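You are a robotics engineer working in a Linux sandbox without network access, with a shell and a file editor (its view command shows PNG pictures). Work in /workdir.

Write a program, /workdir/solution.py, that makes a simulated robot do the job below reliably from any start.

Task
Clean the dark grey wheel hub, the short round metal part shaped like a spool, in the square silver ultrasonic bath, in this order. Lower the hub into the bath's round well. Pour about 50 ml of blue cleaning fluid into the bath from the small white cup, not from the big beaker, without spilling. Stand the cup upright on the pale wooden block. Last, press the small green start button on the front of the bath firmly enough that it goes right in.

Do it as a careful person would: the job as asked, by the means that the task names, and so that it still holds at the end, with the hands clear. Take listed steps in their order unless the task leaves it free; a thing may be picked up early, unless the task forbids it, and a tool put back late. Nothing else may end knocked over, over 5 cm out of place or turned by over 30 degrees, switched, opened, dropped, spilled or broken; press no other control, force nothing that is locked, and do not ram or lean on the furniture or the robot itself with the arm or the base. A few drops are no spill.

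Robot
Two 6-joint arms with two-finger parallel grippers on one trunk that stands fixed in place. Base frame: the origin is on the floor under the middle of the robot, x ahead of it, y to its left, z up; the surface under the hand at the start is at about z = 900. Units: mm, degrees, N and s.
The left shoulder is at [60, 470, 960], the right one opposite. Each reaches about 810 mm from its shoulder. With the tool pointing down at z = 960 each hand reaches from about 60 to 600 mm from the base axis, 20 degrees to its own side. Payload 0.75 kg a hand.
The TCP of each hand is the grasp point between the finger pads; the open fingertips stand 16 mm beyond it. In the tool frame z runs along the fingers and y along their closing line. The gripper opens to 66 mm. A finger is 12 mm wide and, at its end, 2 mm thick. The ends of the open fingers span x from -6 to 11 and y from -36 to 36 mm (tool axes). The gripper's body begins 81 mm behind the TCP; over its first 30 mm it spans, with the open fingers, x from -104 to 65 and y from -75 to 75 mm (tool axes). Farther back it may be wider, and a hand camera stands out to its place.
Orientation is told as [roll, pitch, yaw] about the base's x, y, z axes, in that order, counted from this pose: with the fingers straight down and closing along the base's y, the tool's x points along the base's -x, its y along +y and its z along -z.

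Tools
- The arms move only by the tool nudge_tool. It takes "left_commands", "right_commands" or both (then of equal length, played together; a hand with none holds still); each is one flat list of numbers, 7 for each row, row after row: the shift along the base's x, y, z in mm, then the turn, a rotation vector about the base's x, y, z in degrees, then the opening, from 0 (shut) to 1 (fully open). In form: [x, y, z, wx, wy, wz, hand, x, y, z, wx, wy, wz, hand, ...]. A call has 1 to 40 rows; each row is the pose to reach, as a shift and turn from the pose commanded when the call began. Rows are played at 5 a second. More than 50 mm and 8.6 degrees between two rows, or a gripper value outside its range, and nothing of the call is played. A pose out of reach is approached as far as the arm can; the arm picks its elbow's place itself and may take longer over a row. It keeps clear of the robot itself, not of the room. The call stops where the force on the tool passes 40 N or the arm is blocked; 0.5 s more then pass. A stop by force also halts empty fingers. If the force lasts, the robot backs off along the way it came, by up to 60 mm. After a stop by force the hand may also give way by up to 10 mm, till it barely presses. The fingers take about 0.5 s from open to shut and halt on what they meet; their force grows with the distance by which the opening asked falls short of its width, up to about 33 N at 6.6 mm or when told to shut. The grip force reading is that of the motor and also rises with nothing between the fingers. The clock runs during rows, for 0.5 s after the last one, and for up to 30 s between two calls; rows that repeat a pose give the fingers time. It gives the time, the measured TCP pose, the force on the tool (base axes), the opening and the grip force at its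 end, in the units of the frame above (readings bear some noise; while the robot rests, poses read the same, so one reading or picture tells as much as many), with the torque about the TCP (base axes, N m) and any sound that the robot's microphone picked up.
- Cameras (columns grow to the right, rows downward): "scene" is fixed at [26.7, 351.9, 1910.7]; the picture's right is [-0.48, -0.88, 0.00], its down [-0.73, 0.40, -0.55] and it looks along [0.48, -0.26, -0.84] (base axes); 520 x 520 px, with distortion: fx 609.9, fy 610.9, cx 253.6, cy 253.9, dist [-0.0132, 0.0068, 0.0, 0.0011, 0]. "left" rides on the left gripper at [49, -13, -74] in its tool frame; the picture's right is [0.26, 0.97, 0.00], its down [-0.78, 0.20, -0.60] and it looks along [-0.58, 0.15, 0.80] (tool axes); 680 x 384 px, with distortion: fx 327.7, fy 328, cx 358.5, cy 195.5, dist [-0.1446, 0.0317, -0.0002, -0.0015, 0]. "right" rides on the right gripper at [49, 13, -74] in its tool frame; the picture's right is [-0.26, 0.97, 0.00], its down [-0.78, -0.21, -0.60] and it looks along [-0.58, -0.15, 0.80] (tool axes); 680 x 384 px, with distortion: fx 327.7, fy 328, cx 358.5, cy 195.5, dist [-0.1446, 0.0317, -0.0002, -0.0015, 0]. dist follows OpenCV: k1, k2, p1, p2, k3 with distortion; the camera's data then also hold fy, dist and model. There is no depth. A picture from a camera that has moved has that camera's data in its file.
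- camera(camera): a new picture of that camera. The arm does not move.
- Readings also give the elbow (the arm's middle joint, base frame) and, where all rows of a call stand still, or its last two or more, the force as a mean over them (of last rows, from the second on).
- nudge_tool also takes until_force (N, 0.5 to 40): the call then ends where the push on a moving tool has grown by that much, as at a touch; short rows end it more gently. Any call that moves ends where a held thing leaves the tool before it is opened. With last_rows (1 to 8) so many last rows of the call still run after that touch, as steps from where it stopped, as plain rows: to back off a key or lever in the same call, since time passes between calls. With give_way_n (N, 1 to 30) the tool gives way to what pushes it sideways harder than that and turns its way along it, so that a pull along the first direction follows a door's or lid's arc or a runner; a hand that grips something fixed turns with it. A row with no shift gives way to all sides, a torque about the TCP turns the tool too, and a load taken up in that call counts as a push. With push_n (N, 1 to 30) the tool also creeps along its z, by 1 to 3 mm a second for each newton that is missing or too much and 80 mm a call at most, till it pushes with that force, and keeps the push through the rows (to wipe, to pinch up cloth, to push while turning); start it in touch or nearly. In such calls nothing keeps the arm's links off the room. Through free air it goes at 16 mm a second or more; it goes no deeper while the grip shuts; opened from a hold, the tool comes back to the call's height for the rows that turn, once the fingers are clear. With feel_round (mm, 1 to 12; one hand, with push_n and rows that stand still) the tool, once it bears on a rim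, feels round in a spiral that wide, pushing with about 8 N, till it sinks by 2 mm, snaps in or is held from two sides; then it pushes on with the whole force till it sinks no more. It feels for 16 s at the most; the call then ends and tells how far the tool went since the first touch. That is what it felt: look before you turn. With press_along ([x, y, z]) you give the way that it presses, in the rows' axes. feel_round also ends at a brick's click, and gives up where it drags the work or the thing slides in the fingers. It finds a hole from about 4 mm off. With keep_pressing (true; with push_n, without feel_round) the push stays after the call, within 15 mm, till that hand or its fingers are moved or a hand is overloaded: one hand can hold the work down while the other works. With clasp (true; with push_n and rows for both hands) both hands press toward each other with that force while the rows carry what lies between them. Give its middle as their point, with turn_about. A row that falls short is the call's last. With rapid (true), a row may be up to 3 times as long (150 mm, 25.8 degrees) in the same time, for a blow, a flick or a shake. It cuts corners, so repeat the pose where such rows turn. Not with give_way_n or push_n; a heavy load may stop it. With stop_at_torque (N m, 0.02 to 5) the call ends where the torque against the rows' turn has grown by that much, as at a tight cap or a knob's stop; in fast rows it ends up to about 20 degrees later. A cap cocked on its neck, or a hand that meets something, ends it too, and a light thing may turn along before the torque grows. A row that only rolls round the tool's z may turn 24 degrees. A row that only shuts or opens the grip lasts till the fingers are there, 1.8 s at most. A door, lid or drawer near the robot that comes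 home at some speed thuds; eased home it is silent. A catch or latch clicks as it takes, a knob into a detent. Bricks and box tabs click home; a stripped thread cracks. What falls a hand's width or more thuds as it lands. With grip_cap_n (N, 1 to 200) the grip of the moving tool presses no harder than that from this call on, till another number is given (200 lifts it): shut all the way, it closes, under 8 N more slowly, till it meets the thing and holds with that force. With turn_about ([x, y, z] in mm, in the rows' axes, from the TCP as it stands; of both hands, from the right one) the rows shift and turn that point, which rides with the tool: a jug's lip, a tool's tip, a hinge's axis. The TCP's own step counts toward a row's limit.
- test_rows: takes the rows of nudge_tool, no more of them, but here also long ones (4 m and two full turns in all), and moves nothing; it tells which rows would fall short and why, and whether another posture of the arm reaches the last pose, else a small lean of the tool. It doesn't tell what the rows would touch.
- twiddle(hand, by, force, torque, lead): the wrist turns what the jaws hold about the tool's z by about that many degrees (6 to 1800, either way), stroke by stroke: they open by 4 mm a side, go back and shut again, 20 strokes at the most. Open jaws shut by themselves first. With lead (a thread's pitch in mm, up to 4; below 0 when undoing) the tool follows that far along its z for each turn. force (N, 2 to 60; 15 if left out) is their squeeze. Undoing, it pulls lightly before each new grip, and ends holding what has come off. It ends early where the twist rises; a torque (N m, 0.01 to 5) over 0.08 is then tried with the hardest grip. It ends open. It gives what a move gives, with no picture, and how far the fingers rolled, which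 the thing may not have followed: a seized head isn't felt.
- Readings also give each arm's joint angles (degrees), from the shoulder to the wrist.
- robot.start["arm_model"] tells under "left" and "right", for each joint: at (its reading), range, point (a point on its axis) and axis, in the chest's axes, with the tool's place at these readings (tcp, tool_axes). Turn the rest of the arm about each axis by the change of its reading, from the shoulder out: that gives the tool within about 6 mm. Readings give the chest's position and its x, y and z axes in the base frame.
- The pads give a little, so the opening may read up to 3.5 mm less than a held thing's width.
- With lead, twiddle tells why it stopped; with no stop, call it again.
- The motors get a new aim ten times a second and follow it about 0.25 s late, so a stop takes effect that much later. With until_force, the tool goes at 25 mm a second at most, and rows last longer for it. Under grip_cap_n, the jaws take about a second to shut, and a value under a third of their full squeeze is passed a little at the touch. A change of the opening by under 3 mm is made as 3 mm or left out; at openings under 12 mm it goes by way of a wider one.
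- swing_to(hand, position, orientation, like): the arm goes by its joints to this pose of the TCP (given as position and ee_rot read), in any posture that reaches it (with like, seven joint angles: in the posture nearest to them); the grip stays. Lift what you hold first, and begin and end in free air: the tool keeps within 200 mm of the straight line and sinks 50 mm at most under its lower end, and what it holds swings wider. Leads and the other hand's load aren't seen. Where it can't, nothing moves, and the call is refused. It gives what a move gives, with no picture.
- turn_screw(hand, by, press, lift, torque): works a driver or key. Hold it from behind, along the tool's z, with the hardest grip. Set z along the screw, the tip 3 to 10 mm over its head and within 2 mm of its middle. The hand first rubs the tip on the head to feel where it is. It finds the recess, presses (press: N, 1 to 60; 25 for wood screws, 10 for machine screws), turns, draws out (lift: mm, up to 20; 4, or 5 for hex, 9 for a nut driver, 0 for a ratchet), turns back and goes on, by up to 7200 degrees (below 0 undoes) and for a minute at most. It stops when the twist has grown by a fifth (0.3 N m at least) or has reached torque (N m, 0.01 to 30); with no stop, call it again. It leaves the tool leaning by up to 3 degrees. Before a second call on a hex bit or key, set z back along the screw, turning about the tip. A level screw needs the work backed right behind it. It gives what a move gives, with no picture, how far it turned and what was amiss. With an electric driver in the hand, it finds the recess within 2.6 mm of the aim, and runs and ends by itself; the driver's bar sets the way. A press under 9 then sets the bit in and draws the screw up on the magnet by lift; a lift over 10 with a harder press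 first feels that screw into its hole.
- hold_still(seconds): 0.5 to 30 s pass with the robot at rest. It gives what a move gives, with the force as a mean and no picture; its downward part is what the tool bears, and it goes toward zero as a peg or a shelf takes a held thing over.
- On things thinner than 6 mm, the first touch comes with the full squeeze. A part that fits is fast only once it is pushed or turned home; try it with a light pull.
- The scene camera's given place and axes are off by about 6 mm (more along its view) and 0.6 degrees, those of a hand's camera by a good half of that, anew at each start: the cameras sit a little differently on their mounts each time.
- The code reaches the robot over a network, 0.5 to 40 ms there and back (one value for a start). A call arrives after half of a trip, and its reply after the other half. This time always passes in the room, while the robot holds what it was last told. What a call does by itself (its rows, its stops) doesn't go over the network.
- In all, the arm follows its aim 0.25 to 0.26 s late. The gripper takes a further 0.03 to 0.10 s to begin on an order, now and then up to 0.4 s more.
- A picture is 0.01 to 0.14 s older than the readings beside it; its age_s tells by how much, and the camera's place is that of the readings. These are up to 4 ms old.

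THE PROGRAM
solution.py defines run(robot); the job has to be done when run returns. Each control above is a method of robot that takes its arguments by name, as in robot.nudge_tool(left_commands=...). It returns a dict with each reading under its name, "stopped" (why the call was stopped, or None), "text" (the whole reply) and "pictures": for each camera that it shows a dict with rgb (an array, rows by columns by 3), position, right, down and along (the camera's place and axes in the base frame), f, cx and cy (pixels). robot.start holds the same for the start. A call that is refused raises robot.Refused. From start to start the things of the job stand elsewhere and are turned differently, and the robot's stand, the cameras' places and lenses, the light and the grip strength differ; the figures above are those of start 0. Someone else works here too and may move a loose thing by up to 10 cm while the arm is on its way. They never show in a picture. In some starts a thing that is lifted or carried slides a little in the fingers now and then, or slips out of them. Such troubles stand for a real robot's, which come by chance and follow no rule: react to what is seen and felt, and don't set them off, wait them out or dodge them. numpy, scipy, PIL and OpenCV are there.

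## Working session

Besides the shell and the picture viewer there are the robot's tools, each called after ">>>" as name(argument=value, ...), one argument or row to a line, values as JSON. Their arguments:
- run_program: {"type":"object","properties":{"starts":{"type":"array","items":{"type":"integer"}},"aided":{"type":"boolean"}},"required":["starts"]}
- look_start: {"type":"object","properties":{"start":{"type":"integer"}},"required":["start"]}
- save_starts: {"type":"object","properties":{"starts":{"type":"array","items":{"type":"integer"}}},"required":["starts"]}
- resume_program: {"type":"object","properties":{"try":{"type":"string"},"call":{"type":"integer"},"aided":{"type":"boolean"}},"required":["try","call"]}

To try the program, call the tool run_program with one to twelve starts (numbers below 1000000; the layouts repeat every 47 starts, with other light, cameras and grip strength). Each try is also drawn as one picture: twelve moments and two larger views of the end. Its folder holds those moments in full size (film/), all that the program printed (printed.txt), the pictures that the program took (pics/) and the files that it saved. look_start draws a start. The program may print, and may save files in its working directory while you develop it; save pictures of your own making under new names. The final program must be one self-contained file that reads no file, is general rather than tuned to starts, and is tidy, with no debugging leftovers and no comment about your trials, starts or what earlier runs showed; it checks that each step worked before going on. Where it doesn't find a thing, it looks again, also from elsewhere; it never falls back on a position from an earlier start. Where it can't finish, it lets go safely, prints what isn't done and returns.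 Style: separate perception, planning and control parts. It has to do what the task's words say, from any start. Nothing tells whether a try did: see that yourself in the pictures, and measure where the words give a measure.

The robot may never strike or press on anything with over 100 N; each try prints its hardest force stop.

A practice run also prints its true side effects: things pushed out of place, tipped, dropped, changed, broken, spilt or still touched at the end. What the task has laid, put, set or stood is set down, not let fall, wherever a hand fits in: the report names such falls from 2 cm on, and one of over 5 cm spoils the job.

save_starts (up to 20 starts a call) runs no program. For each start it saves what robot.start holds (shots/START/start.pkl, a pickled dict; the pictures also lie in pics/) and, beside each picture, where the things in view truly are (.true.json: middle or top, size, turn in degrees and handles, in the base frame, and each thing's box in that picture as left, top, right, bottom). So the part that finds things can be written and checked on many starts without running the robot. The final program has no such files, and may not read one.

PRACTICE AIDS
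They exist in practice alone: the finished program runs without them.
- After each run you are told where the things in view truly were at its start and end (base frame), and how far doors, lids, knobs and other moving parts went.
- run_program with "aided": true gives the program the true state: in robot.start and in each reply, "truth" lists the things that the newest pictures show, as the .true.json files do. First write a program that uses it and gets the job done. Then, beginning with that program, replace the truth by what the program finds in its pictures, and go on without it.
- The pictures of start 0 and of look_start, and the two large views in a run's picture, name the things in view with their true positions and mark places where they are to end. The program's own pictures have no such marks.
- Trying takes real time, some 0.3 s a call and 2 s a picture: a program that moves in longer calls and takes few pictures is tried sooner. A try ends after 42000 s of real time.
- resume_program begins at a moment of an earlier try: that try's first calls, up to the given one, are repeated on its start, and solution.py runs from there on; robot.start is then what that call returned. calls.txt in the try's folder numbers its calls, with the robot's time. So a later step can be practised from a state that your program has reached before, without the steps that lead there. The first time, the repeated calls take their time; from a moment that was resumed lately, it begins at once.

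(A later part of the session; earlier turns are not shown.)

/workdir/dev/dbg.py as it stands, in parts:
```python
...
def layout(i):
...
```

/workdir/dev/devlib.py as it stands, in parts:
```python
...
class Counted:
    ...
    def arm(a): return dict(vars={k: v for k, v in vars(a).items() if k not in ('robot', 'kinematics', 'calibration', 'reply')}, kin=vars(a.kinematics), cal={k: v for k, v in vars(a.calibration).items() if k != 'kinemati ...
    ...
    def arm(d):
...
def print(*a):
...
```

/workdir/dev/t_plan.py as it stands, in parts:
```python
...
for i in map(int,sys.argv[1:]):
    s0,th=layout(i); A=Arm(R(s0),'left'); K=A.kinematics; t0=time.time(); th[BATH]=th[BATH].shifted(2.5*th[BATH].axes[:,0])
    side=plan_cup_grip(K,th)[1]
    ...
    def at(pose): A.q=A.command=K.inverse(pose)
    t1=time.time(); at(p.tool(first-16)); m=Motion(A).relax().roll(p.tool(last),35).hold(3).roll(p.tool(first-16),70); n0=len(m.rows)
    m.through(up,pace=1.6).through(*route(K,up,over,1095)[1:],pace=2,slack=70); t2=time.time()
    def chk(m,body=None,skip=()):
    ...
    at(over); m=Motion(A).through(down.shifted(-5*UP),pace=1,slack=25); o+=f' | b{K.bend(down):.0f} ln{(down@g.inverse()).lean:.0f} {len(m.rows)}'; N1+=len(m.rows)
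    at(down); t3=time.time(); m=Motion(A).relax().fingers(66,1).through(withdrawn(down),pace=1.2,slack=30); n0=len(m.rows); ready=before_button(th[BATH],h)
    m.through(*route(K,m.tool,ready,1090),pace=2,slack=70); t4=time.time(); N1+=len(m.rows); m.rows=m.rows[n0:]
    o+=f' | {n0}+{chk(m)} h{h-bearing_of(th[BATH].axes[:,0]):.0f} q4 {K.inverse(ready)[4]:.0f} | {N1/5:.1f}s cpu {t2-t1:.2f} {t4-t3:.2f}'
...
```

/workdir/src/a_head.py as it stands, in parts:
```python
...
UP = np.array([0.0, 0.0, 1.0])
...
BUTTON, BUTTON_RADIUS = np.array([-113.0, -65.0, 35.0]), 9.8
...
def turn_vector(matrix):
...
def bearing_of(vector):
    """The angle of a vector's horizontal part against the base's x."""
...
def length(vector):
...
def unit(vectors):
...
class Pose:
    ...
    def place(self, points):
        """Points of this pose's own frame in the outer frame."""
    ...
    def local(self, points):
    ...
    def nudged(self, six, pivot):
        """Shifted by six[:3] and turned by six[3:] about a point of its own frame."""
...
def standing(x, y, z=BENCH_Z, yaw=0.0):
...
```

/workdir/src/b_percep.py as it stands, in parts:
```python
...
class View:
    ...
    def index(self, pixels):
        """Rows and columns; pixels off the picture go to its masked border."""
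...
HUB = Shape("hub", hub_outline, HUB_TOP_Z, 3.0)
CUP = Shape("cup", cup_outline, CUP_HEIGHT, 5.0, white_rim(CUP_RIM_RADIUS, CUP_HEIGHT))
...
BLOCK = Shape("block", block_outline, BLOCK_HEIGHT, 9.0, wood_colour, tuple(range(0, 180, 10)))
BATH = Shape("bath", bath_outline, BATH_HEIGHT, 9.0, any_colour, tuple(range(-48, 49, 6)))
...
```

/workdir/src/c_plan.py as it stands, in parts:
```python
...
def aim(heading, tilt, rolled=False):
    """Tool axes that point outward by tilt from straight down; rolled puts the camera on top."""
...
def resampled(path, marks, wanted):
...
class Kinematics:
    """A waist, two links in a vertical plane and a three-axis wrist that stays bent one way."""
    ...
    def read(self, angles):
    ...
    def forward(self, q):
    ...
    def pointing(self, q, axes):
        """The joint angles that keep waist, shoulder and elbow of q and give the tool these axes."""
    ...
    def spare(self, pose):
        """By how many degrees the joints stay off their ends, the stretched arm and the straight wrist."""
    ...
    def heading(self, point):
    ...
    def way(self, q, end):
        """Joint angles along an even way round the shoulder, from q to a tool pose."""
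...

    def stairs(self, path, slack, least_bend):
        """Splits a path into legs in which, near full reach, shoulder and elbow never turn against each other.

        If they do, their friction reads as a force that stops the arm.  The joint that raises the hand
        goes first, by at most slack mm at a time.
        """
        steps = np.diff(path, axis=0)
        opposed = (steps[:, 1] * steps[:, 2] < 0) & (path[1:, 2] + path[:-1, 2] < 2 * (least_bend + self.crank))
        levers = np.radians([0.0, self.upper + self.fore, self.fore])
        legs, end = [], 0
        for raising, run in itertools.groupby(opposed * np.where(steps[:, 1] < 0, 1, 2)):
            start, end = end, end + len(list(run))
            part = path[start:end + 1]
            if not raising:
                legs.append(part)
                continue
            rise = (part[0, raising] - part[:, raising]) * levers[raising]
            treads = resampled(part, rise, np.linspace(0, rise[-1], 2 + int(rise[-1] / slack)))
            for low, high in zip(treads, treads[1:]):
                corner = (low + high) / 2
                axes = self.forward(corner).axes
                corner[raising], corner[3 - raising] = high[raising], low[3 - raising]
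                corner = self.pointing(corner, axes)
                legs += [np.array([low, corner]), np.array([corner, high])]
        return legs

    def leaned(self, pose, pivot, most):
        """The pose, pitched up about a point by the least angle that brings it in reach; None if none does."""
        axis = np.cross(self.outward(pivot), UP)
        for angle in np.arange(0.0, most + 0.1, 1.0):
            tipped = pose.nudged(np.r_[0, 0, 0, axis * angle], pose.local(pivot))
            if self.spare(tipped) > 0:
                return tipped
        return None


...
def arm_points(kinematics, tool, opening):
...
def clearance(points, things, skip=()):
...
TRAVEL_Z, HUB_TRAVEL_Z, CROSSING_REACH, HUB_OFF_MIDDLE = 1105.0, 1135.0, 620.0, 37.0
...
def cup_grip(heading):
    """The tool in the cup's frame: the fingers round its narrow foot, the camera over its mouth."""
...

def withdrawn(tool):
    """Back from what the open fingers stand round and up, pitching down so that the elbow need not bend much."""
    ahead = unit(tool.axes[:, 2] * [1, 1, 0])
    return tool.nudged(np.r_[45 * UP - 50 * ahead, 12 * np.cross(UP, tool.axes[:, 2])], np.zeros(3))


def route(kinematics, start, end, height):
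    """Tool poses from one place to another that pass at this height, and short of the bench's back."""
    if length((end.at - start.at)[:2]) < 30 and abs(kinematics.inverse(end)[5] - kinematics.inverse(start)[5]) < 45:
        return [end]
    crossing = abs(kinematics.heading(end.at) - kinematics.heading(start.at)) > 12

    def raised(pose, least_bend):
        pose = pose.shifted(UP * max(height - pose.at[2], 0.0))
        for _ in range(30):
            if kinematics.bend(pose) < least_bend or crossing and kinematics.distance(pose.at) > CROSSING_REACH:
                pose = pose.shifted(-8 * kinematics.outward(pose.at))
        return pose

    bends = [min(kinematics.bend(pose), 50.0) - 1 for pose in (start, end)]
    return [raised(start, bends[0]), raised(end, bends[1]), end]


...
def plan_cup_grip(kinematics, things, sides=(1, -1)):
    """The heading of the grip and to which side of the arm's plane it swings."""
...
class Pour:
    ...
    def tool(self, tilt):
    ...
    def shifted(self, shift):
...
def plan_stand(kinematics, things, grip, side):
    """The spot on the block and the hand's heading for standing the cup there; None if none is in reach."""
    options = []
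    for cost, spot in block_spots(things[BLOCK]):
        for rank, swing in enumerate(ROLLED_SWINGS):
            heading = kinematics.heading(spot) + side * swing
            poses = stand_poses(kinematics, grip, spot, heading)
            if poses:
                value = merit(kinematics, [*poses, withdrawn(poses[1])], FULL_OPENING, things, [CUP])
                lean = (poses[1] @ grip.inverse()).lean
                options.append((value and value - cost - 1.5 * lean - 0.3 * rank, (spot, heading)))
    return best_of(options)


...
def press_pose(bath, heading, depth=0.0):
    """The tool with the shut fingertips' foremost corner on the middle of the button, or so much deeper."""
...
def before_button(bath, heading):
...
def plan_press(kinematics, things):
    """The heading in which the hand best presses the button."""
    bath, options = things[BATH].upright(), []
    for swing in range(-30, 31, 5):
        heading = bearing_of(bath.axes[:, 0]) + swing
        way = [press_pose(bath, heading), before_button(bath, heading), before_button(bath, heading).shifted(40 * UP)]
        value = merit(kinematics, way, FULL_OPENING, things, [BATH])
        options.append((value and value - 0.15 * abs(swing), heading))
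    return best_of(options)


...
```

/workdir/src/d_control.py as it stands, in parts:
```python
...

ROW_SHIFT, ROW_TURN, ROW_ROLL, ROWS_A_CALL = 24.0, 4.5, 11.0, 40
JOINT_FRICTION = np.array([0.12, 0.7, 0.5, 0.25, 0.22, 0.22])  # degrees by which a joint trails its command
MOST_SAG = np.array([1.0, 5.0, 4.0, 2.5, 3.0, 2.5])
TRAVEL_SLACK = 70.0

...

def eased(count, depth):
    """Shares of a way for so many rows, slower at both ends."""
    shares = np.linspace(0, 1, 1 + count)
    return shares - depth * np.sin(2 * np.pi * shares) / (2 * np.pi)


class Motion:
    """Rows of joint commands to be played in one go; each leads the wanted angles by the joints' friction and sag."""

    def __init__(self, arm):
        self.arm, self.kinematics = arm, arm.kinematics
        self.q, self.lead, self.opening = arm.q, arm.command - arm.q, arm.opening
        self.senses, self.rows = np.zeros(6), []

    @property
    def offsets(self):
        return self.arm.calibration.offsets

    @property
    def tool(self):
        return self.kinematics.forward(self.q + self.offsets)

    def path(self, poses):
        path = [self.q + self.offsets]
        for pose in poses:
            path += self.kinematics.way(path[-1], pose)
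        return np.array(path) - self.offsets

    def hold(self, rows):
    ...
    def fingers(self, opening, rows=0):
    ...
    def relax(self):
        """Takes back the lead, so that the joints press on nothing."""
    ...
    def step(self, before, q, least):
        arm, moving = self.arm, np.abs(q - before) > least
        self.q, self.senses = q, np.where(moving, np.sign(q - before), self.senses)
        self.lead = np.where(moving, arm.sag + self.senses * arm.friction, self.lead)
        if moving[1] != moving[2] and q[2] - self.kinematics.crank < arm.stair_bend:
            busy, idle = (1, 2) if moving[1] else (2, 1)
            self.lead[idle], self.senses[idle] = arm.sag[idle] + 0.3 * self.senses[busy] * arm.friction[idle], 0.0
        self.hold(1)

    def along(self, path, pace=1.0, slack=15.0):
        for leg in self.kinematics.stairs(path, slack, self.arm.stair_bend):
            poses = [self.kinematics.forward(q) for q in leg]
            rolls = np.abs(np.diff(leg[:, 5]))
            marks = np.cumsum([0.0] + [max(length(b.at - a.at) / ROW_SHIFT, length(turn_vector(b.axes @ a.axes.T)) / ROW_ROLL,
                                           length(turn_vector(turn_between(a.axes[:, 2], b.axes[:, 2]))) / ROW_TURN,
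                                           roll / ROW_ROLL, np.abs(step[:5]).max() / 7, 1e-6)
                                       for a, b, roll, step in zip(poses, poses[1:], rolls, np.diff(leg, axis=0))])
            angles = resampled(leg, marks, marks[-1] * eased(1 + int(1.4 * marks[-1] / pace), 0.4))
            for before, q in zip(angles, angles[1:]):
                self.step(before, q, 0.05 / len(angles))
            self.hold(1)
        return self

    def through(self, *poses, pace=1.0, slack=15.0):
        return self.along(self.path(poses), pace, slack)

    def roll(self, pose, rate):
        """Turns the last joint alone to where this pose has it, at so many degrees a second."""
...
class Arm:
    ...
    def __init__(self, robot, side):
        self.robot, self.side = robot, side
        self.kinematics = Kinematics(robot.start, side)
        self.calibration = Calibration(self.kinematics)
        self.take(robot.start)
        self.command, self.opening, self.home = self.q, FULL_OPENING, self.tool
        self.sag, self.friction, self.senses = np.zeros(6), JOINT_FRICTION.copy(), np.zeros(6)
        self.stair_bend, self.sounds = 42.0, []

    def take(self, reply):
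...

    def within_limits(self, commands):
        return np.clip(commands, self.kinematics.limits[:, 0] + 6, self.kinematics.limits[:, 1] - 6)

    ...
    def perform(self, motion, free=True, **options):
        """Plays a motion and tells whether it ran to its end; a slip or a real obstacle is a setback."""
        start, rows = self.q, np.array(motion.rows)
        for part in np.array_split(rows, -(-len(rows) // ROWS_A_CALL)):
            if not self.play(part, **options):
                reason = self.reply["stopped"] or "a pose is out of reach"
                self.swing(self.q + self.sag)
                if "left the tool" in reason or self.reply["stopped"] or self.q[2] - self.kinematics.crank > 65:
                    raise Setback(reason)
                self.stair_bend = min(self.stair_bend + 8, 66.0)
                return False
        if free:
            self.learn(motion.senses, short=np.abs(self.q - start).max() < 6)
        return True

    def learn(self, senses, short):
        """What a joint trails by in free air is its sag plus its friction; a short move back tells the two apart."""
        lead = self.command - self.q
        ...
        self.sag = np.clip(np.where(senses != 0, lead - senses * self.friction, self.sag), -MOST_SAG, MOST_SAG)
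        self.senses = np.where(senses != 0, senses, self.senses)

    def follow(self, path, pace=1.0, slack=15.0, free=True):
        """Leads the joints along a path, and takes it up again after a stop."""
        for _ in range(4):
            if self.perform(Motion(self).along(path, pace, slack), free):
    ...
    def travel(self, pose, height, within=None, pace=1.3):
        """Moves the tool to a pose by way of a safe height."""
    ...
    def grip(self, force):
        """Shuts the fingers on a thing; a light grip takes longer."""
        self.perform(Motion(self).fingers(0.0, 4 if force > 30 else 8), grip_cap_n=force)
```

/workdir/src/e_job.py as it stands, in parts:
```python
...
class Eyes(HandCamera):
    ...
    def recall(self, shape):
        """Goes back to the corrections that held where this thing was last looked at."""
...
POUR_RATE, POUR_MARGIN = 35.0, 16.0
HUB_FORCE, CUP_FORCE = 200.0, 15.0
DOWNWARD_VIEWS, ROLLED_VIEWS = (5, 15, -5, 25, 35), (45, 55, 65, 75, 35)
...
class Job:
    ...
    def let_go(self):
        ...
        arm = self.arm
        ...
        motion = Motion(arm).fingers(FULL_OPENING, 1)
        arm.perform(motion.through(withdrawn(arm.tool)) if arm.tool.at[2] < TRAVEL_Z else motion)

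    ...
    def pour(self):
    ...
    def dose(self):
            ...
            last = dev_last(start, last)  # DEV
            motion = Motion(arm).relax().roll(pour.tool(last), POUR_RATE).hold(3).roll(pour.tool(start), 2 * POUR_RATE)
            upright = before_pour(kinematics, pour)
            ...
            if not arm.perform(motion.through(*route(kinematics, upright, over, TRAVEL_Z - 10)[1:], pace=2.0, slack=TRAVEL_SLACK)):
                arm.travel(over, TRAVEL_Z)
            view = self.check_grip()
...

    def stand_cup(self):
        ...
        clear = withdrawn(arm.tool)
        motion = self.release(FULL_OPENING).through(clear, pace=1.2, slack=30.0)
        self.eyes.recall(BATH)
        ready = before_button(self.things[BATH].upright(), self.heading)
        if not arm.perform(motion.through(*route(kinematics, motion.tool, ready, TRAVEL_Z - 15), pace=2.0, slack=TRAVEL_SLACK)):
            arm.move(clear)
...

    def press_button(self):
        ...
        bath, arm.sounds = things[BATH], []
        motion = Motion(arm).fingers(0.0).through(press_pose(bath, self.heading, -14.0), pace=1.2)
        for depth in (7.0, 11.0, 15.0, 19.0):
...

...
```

```bash
cd /workdir && python3 - <<'EOF'
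def sub(path, a, b, n=1):
    s=open(path).read(); assert s.count(a)>=1,(path,a); open(path,'w').write(s.replace(a,b,n))
C='src/c_plan.py'; D='src/d_control.py'; E='src/e_job.py'
s=open(C).read()
a=s.index('    def stairs('); b=s.index('    def leaned(')
s=s[:a]+'''    def arches(self, path, slack):
        """Legs that keep above a path, by at most slack mm, with shoulder and elbow raising and then lowering together."""
        path = resampled(path, np.linspace(0, 1, len(path)), np.linspace(0, 1, 13))
        lowest, shares = path[:, 1:3].min(0), np.linspace(0, 1, 7)[:, None]
        rising = np.minimum(np.minimum.accumulate(path[:7, 1:3]), path[0, 1:3] + shares * (lowest - path[0, 1:3]))
        falling = np.minimum(np.minimum.accumulate(path[:5:-1, 1:3]), path[-1, 1:3] + shares * (lowest - path[-1, 1:3]))
        arch = np.vstack([rising, falling[-2::-1]])
        if (np.radians(path[:, 1:3] - arch) @ [self.upper + self.fore, self.fore]).max() > slack:
            return self.arches(path[:7], slack) + self.arches(path[6:], slack)
        arch = np.array([self.pointing(np.r_[q[0], angles], self.forward(q).axes) for q, angles in zip(path, arch)])
        arch[:, 5] = path[:, 5] + (arch[:, 5] - path[:, 5] + 180) % 360 - 180
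        return [arch[:7], arch[6:]]

    def legs(self, path, slack, least_bend):
        """Splits a path so that near full reach shoulder and elbow never turn against each other.

        If they do, their friction reads as a force large enough to stop the arm.
        """
        steps, legs, end = np.diff(path, axis=0), [path[:1]], 0
        for stretched, run in itertools.groupby(np.minimum(path[1:, 2], path[:-1, 2]) < least_bend + self.crank):
            start, end = end, end + len(list(run))
            opposed = start + np.flatnonzero(stretched * steps[start:end, 1] * steps[start:end, 2] < 0)
            parts = [path[start:end + 1]]
            if len(opposed):
                parts = self.arches(path[opposed[0]:opposed[-1] + 2], slack)
                parts[0] = np.vstack([path[start:opposed[0]], parts[0]])
                parts[-1] = np.vstack([parts[-1], path[opposed[-1] + 2:end + 1]])
            legs[-1:] = [np.vstack([legs[-1], parts[0][1:]]), *parts[1:]]
        return legs

'''+s[b:]
a=s.index('def withdrawn('); b=s.index('def route(')
s=s[:a]+'''def withdrawn(kinematics, tool):
    """Back and up from what the open fingers stand round; the hand pitches down so that the elbow keeps its bend."""
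    ahead, wrist = unit(tool.axes[:, 2] * [1, 1, 0]), -kinematics.hand * UP
    reach = tool.place(wrist) - kinematics.shoulder
    back = np.clip(80 * reach[2] / max(reach @ ahead, 150.0), 0, 50) + 5
    return tool.nudged(np.r_[80 * UP - back * ahead, 15 * np.cross(UP, ahead)], wrist)


'''+s[b:]
s=s.replace('withdrawn(poses[1])','withdrawn(kinematics, poses[1])')
s=s.replace('''way = [press_pose(bath, heading), before_button(bath, heading), before_button(bath, heading).shifted(40 * UP)]''','''way = [press_pose(bath, heading)] + [before_button(bath, heading).shifted(up * UP) for up in (0, 30, 60)]''')
open(C,'w').write(s)
s=open(D).read()
a=s.index('    def along('); b=s.index('    def through(')
s=s[:a]+'''    def along(self, path, pace=1.0, slack=15.0):
        ease = 0.4 if pace < 2 else 0.6
        for leg in self.kinematics.legs(path, slack, self.arm.wary_bend):
            poses = [self.kinematics.forward(q) for q in leg]
            marks = np.cumsum([0.0] + [max(length(b.at - a.at) / ROW_SHIFT, 1e-6, *np.abs(step) / ROW_JOINT_TURNS)
                                       for a, b, step in zip(poses, poses[1:], np.diff(leg, axis=0))])
            rolls = sum(length(turn_vector(b.axes @ a.axes.T)) for a, b in zip(poses, poses[1:]))
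            for count in itertools.count(1 + int(max(marks[-1] / pace, rolls / MOST_ROW_TURN))):
                angles = resampled(leg, marks, marks[-1] * eased(count, ease))
                poses = [self.kinematics.forward(q) for q in angles]
                if all(length(turn_vector(b.axes @ a.axes.T)) < MOST_ROW_TURN for a, b in zip(poses, poses[1:])):
                    break
            for before, q in zip(angles, angles[1:]):
                self.step(before, q, 0.05 / len(angles))
        return self

'''+s[b:]
s=s.replace('ROW_SHIFT, ROW_TURN, ROW_ROLL, ROWS_A_CALL = 24.0, 4.5, 11.0, 40','''ROW_SHIFT, ROW_JOINT_TURNS = 18.0, np.array([4.0, 3.0, 4.0, 6.0, 4.0, 9.0])  # for each row, at a pace of 1
MOST_ROW_TURN, ROWS_A_CALL = 23.0, 40''')
s=s.replace('arm.stair_bend','arm.wary_bend')
s=s.replace('''        self.stair_bend, self.sounds = 42.0, []
''','''        self.false_forces, self.sounds = [], []
''')
s=s.replace('''    def within_limits(''','''    @property
    def wary_bend(self):
        """The elbow's bend below which the joints' friction may read as a force that stops the arm."""
        peak = np.percentile(self.false_forces, 85) if len(self.false_forces) > 3 else 45.0
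        return max((bend for bend in range(20, 70) if peak * friction_share(bend) > 35.0), default=0)

    def within_limits(''')
s=s.replace('''def eased(''','''def friction_share(bend):
    """How large friction reads as a force at this bend of the elbow, against its peak at 20 degrees."""
    ratio = math.sin(math.radians(bend / 2)) / math.sin(math.radians(10.0))
    return 2 * ratio / (1 + ratio ** 2)


def eased(''')
s=s.replace('''                self.stair_bend = min(self.stair_bend + 8, 66.0)
''','''                self.false_forces = [max(self.false_forces + [40.0]) + 4] * 20
''')
s=s.replace('''        self.senses = np.where(senses != 0, senses, self.senses)
''','''        self.senses = np.where(senses != 0, senses, self.senses)
        bend = self.q[2] - self.kinematics.crank
        if senses[1] * senses[2] < 0 and bend < 100:
            self.false_forces.append(length(self.reply[self.side + "_force"]) / friction_share(bend))
''')
s=s.replace('''        start, rows = self.q, np.array(motion.rows)
''','''        start, rows = self.q, np.array(motion.hold(1).rows)
''')
s=s.replace('Motion(self).fingers(0.0, 4 if force > 30 else 8)','Motion(self).fingers(0.0, 3 if force > 30 else 7)')
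open(D,'w').write(s)
s=open(E).read()
s=s.replace('withdrawn(arm.tool)','withdrawn(self.kinematics, arm.tool)')
a=s.index('            motion = Motion(arm).relax().roll(pour'); b=s.index('                arm.travel(over, TRAVEL_Z)')
s=s[:a]+'''            motion, way = Motion(arm).relax().roll(pour.tool(last), POUR_RATE).hold(3), route(kinematics, pour.tool(start), over, TRAVEL_Z)
            motion.through(way[0], pace=BRISK, slack=TRAVEL_SLACK)
            self.eyes.recall(BLOCK)
            if not arm.perform(motion.through(*way[1:], pace=BRISK, slack=TRAVEL_SLACK)):
'''+s[b:]
s=s.replace("through(clear, pace=1.2, slack=30.0)","through(clear, pace=1.5, slack=30.0)")
s=s.replace("ready, TRAVEL_Z - 15), pace=2.0, slack","ready, TRAVEL_Z - 30), pace=BRISK, slack")
s=s.replace("HUB_FORCE, CUP_FORCE =","BRISK = 3.0\nHUB_FORCE, CUP_FORCE =")
s=s.replace("self.heading, -14.0), pace=1.2)","self.heading, -14.0), pace=1.0)")
open(E,'w').write(s)
sub(D,'TRAVEL_SLACK = 70.0','TRAVEL_SLACK = 100.0')
T='dev/t_plan.py'
sub(T,".hold(3).roll(p.tool(first-16),70); n0",".hold(3); n0")
sub(T,"m.through(up,pace=1.6).through(*route(K,up,over,1095)[1:],pace=2,slack=70)","w=route(K,p.tool(first-16),over,1105); m.through(w[0],pace=3,slack=100).through(*w[1:],pace=3,slack=100)")
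sub(T,"through(withdrawn(down),pace=1.2","through(withdrawn(K,down),pace=1.5")
sub(T,"1090),pace=2,slack=70","1075),pace=3,slack=100")
sub(T,"K=A.kinematics;","K=A.kinematics; A.false_forces=[41]*9;")
EOF
python3 dev/t_plan.py 0 1 3 4 5 6 11 13 19 > /tmp/p1 & python3 dev/t_plan.py 20 24 25 31 35 36 39 > /tmp/p2; wait; cat /tmp/p1 /tmp/p2
```

```text
 0 side -1 tilt 40 | T55 b17 roll 12 31 rows c11 z1153 s84/21 | b83 ln0 3 | 6+14 rows c43 z1085 s54/23 h20 q4 27 | 10.8s cpu 0.02 0.03
 1 side -1 tilt 25 | T45 b66 roll 15 31 rows c11 z1107 s82/23 | b35 ln0 4 | 7+16 rows c54 z1106 s50/22 h0 q4 46 | 11.6s cpu 0.01 0.02
 3 side -1 tilt 35 | T55 b16 roll 13 33 rows c13 z1160 s80/21 | b54 ln0 3 | 6+16 rows c43 z1079 s41/23 h0 q4 36 | 11.6s cpu 0.02 0.02
 4 side  1 tilt 30 | T45 b39 roll 12 30 rows c11 z1109 s81/19 | b14 ln4 3 | 8+26 rows c52 z1109 s52/22 h0 q4 52 | 13.4s cpu 0.02 0.03
 5 side  1 tilt 25 | T50 b56 roll 14 28 rows c12 z1108 s83/21 | b81 ln0 3 | 6+21 rows c42 z1084 s28/23 h0 q4 48 | 11.6s cpu 0.01 0.03
 6 side -1 tilt 40 | T60 b16 roll 11 35 rows c17 z1166 s78/17 | b13 ln6 3 | 8+22 rows c54 z1146 s71/22 h0 q4 43 | 13.6s cpu 0.02 0.02
11 side -1 tilt 35 | T55 b16 roll 13 32 rows c13 z1160 s82/21 | b88 ln0 3 | 6+16 rows c43 z1079 s40/22 h0 q4 32 | 11.4s cpu 0.02 0.01
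13 side  1 tilt 35 | T50 b30 roll 14 33 rows c12 z1125 s81/21 | b20 ln0 4 | 8+23 rows c51 z1167 s61/22 h0 q4 27 | 13.6s cpu 0.02 0.03
19 side  1 tilt 35 | T60 b26 roll 13 26 rows c17 z1159 s80/19 | b72 ln0 3 | 6+19 rows c1 z1079 s28/23 h-25 q4 22 | 10.8s cpu 0.02 0.02
20 side -1 tilt 25 | T45 b47 roll 12 33 rows c11 z1108 s84/19 | b23 ln0 4 | 8+18 rows c44 z1153 s79/23 h0 q4 40 | 12.6s cpu 0.02 0.02
24 side  1 tilt 35 | T55 b24 roll 12 29 rows c11 z1159 s83/20 | b68 ln0 3 | 6+22 rows c40 z1072 s35/23 h0 q4 54 | 12.0s cpu 0.01 0.03
25 side -1 tilt 25 | T50 b56 roll 14 29 rows c12 z1109 s79/21 | b108 ln0 3 | 7+16 rows c22 z1076 s34/22 h0 q4 48 | 11.0s cpu 0.01 0.02
31 side  1 tilt 25 | T45 b55 roll 15 28 rows c11 z1109 s81/23 | b81 ln0 3 | 6+21 rows c29 z1080 s26/22 h-15 q4 45 | 11.6s cpu 0.01 0.02
35 side -1 tilt 30 | T50 b15 roll 14 37 rows c10 z1162 s83/20 | b34 ln0 4 | 7+16 rows c-5 z1104 s48/22 h30 q4 41 | 12.8s cpu 0.02 0.02
36 side  1 tilt 35 | T60 b25 roll 11 31 rows c16 z1166 s78/20 | b19 ln0 4 | 7+21 rows c53 z1130 s66/22 h0 q4 33 | 12.6s cpu 0.01 0.02
39 side  1 tilt 30 | T50 b41 roll 14 30 rows c11 z1109 s81/21 | b37 ln0 4 | 6+21 rows c45 z1090 s44/22 h0 q4 40 | 12.2s cpu 0.01 0.02
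```

```bash
cd /workdir && cat > /tmp/a.py <<'EOF'
exec(open('/workdir/dev/dbg.py').read())
for i in (19,35,25):
    s0,th=layout(i); K=Kinematics(s0,'left'); th[BATH]=th[BATH].shifted(2.5*th[BATH].axes[:,0])
    side=plan_cup_grip(K,th)[1]; del th[HUB],th[CUP]; st=plan_stand(K,th,cup_grip(0),side); th[CUP]=standing(*st[0]); b=th[BATH]
    print(i,{s.name:b.local(p.at).round().tolist() for s,p in th.items()},bearing_of(b.axes[:,0]),K.heading(b.place(BUTTON)))
    for rolled in (0,180):
      o=[]
      for sw in range(-30,31,10):
        h=bearing_of(b.axes[:,0])+sw
        def pp(d):
            ax=aim(h,50 if rolled else 56,rolled>0); return Pose(b.place(BUTTON+[d,0,0])-ax@[8.5 if rolled else -2,0,16],ax)
        way=[pp(0)]+[pp(-45).shifted(UP*u) for u in (28,60,90)]
        o.append('%d: %.0f/%.0f s%.0f'%(sw,clearance(arm_points(K,way[0],66),th,[BATH]),min(clearance(arm_points(K,p,66),th,[BATH]) for p in way[1:]),min(K.spare(p) for p in way)))
      print('   ',rolled,' | '.join(o))
EOF
python3 /tmp/a.py
```

```text
19 {'beaker': [-250.0, 282.0, 0.0], 'block': [-233.0, -131.0, 0.0], 'bath': [0.0, 0.0, 0.0], 'cup': [-233.0, -131.0, 34.0]} -5.0 -43.98695380224752
    0 -30: 5/5 s-1 | -20: -6/-11 s10 | -10: -17/-23 s22 | 0: -16/-29 s24 | 10: -16/-18 s18 | 20: -16/-23 s10 | 30: -16/-29 s-4
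    180 -30: 6/6 s5 | -20: -5/-1 s14 | -10: -20/-18 s24 | 0: -13/-24 s24 | 10: -14/-15 s18 | 20: -28/-15 s9 | 30: -14/-12 s-4
35 {'beaker': [-306.0, -14.0, 0.0], 'block': [-81.0, -406.0, 0.0], 'bath': [0.0, 0.0, 0.0], 'cup': [-96.0, -401.0, 34.0]} -24.000000000000004 -27.334142668195124
    0 -30: -6/-14 s17 | -20: -11/-14 s6 | -10: -11/-14 s-6 | 0: -11/-14 s-10 | 10: 1/-14 s2 | 20: 5/-14 s14 | 30: 19/-4 s25
    180 -30: -12/-38 s18 | -20: -22/-27 s7 | -10: -21/-40 s-3 | 0: -12/-19 s-5 | 10: 4/-11 s4 | 20: 4/-14 s14 | 30: 19/-4 s25
25 {'beaker': [-200.0, 180.0, 0.0], 'block': [-342.0, -139.0, 0.0], 'bath': [0.0, 0.0, 0.0], 'cup': [-342.0, -139.0, 34.0]} 0.0 -36.91924092014995
    0 -30: 62/49 s-5 | -20: 59/29 s6 | -10: 54/20 s18 | 0: 31/25 s29 | 10: 15/27 s36 | 20: 15/27 s30 | 30: 29/27 s25
    180 -30: 60/50 s-4 | -20: 45/31 s7 | -10: 16/18 s18 | 0: 3/14 s28 | 10: -3/-5 s36 | 20: -4/-4 s31 | 30: -5/-9 s25
```

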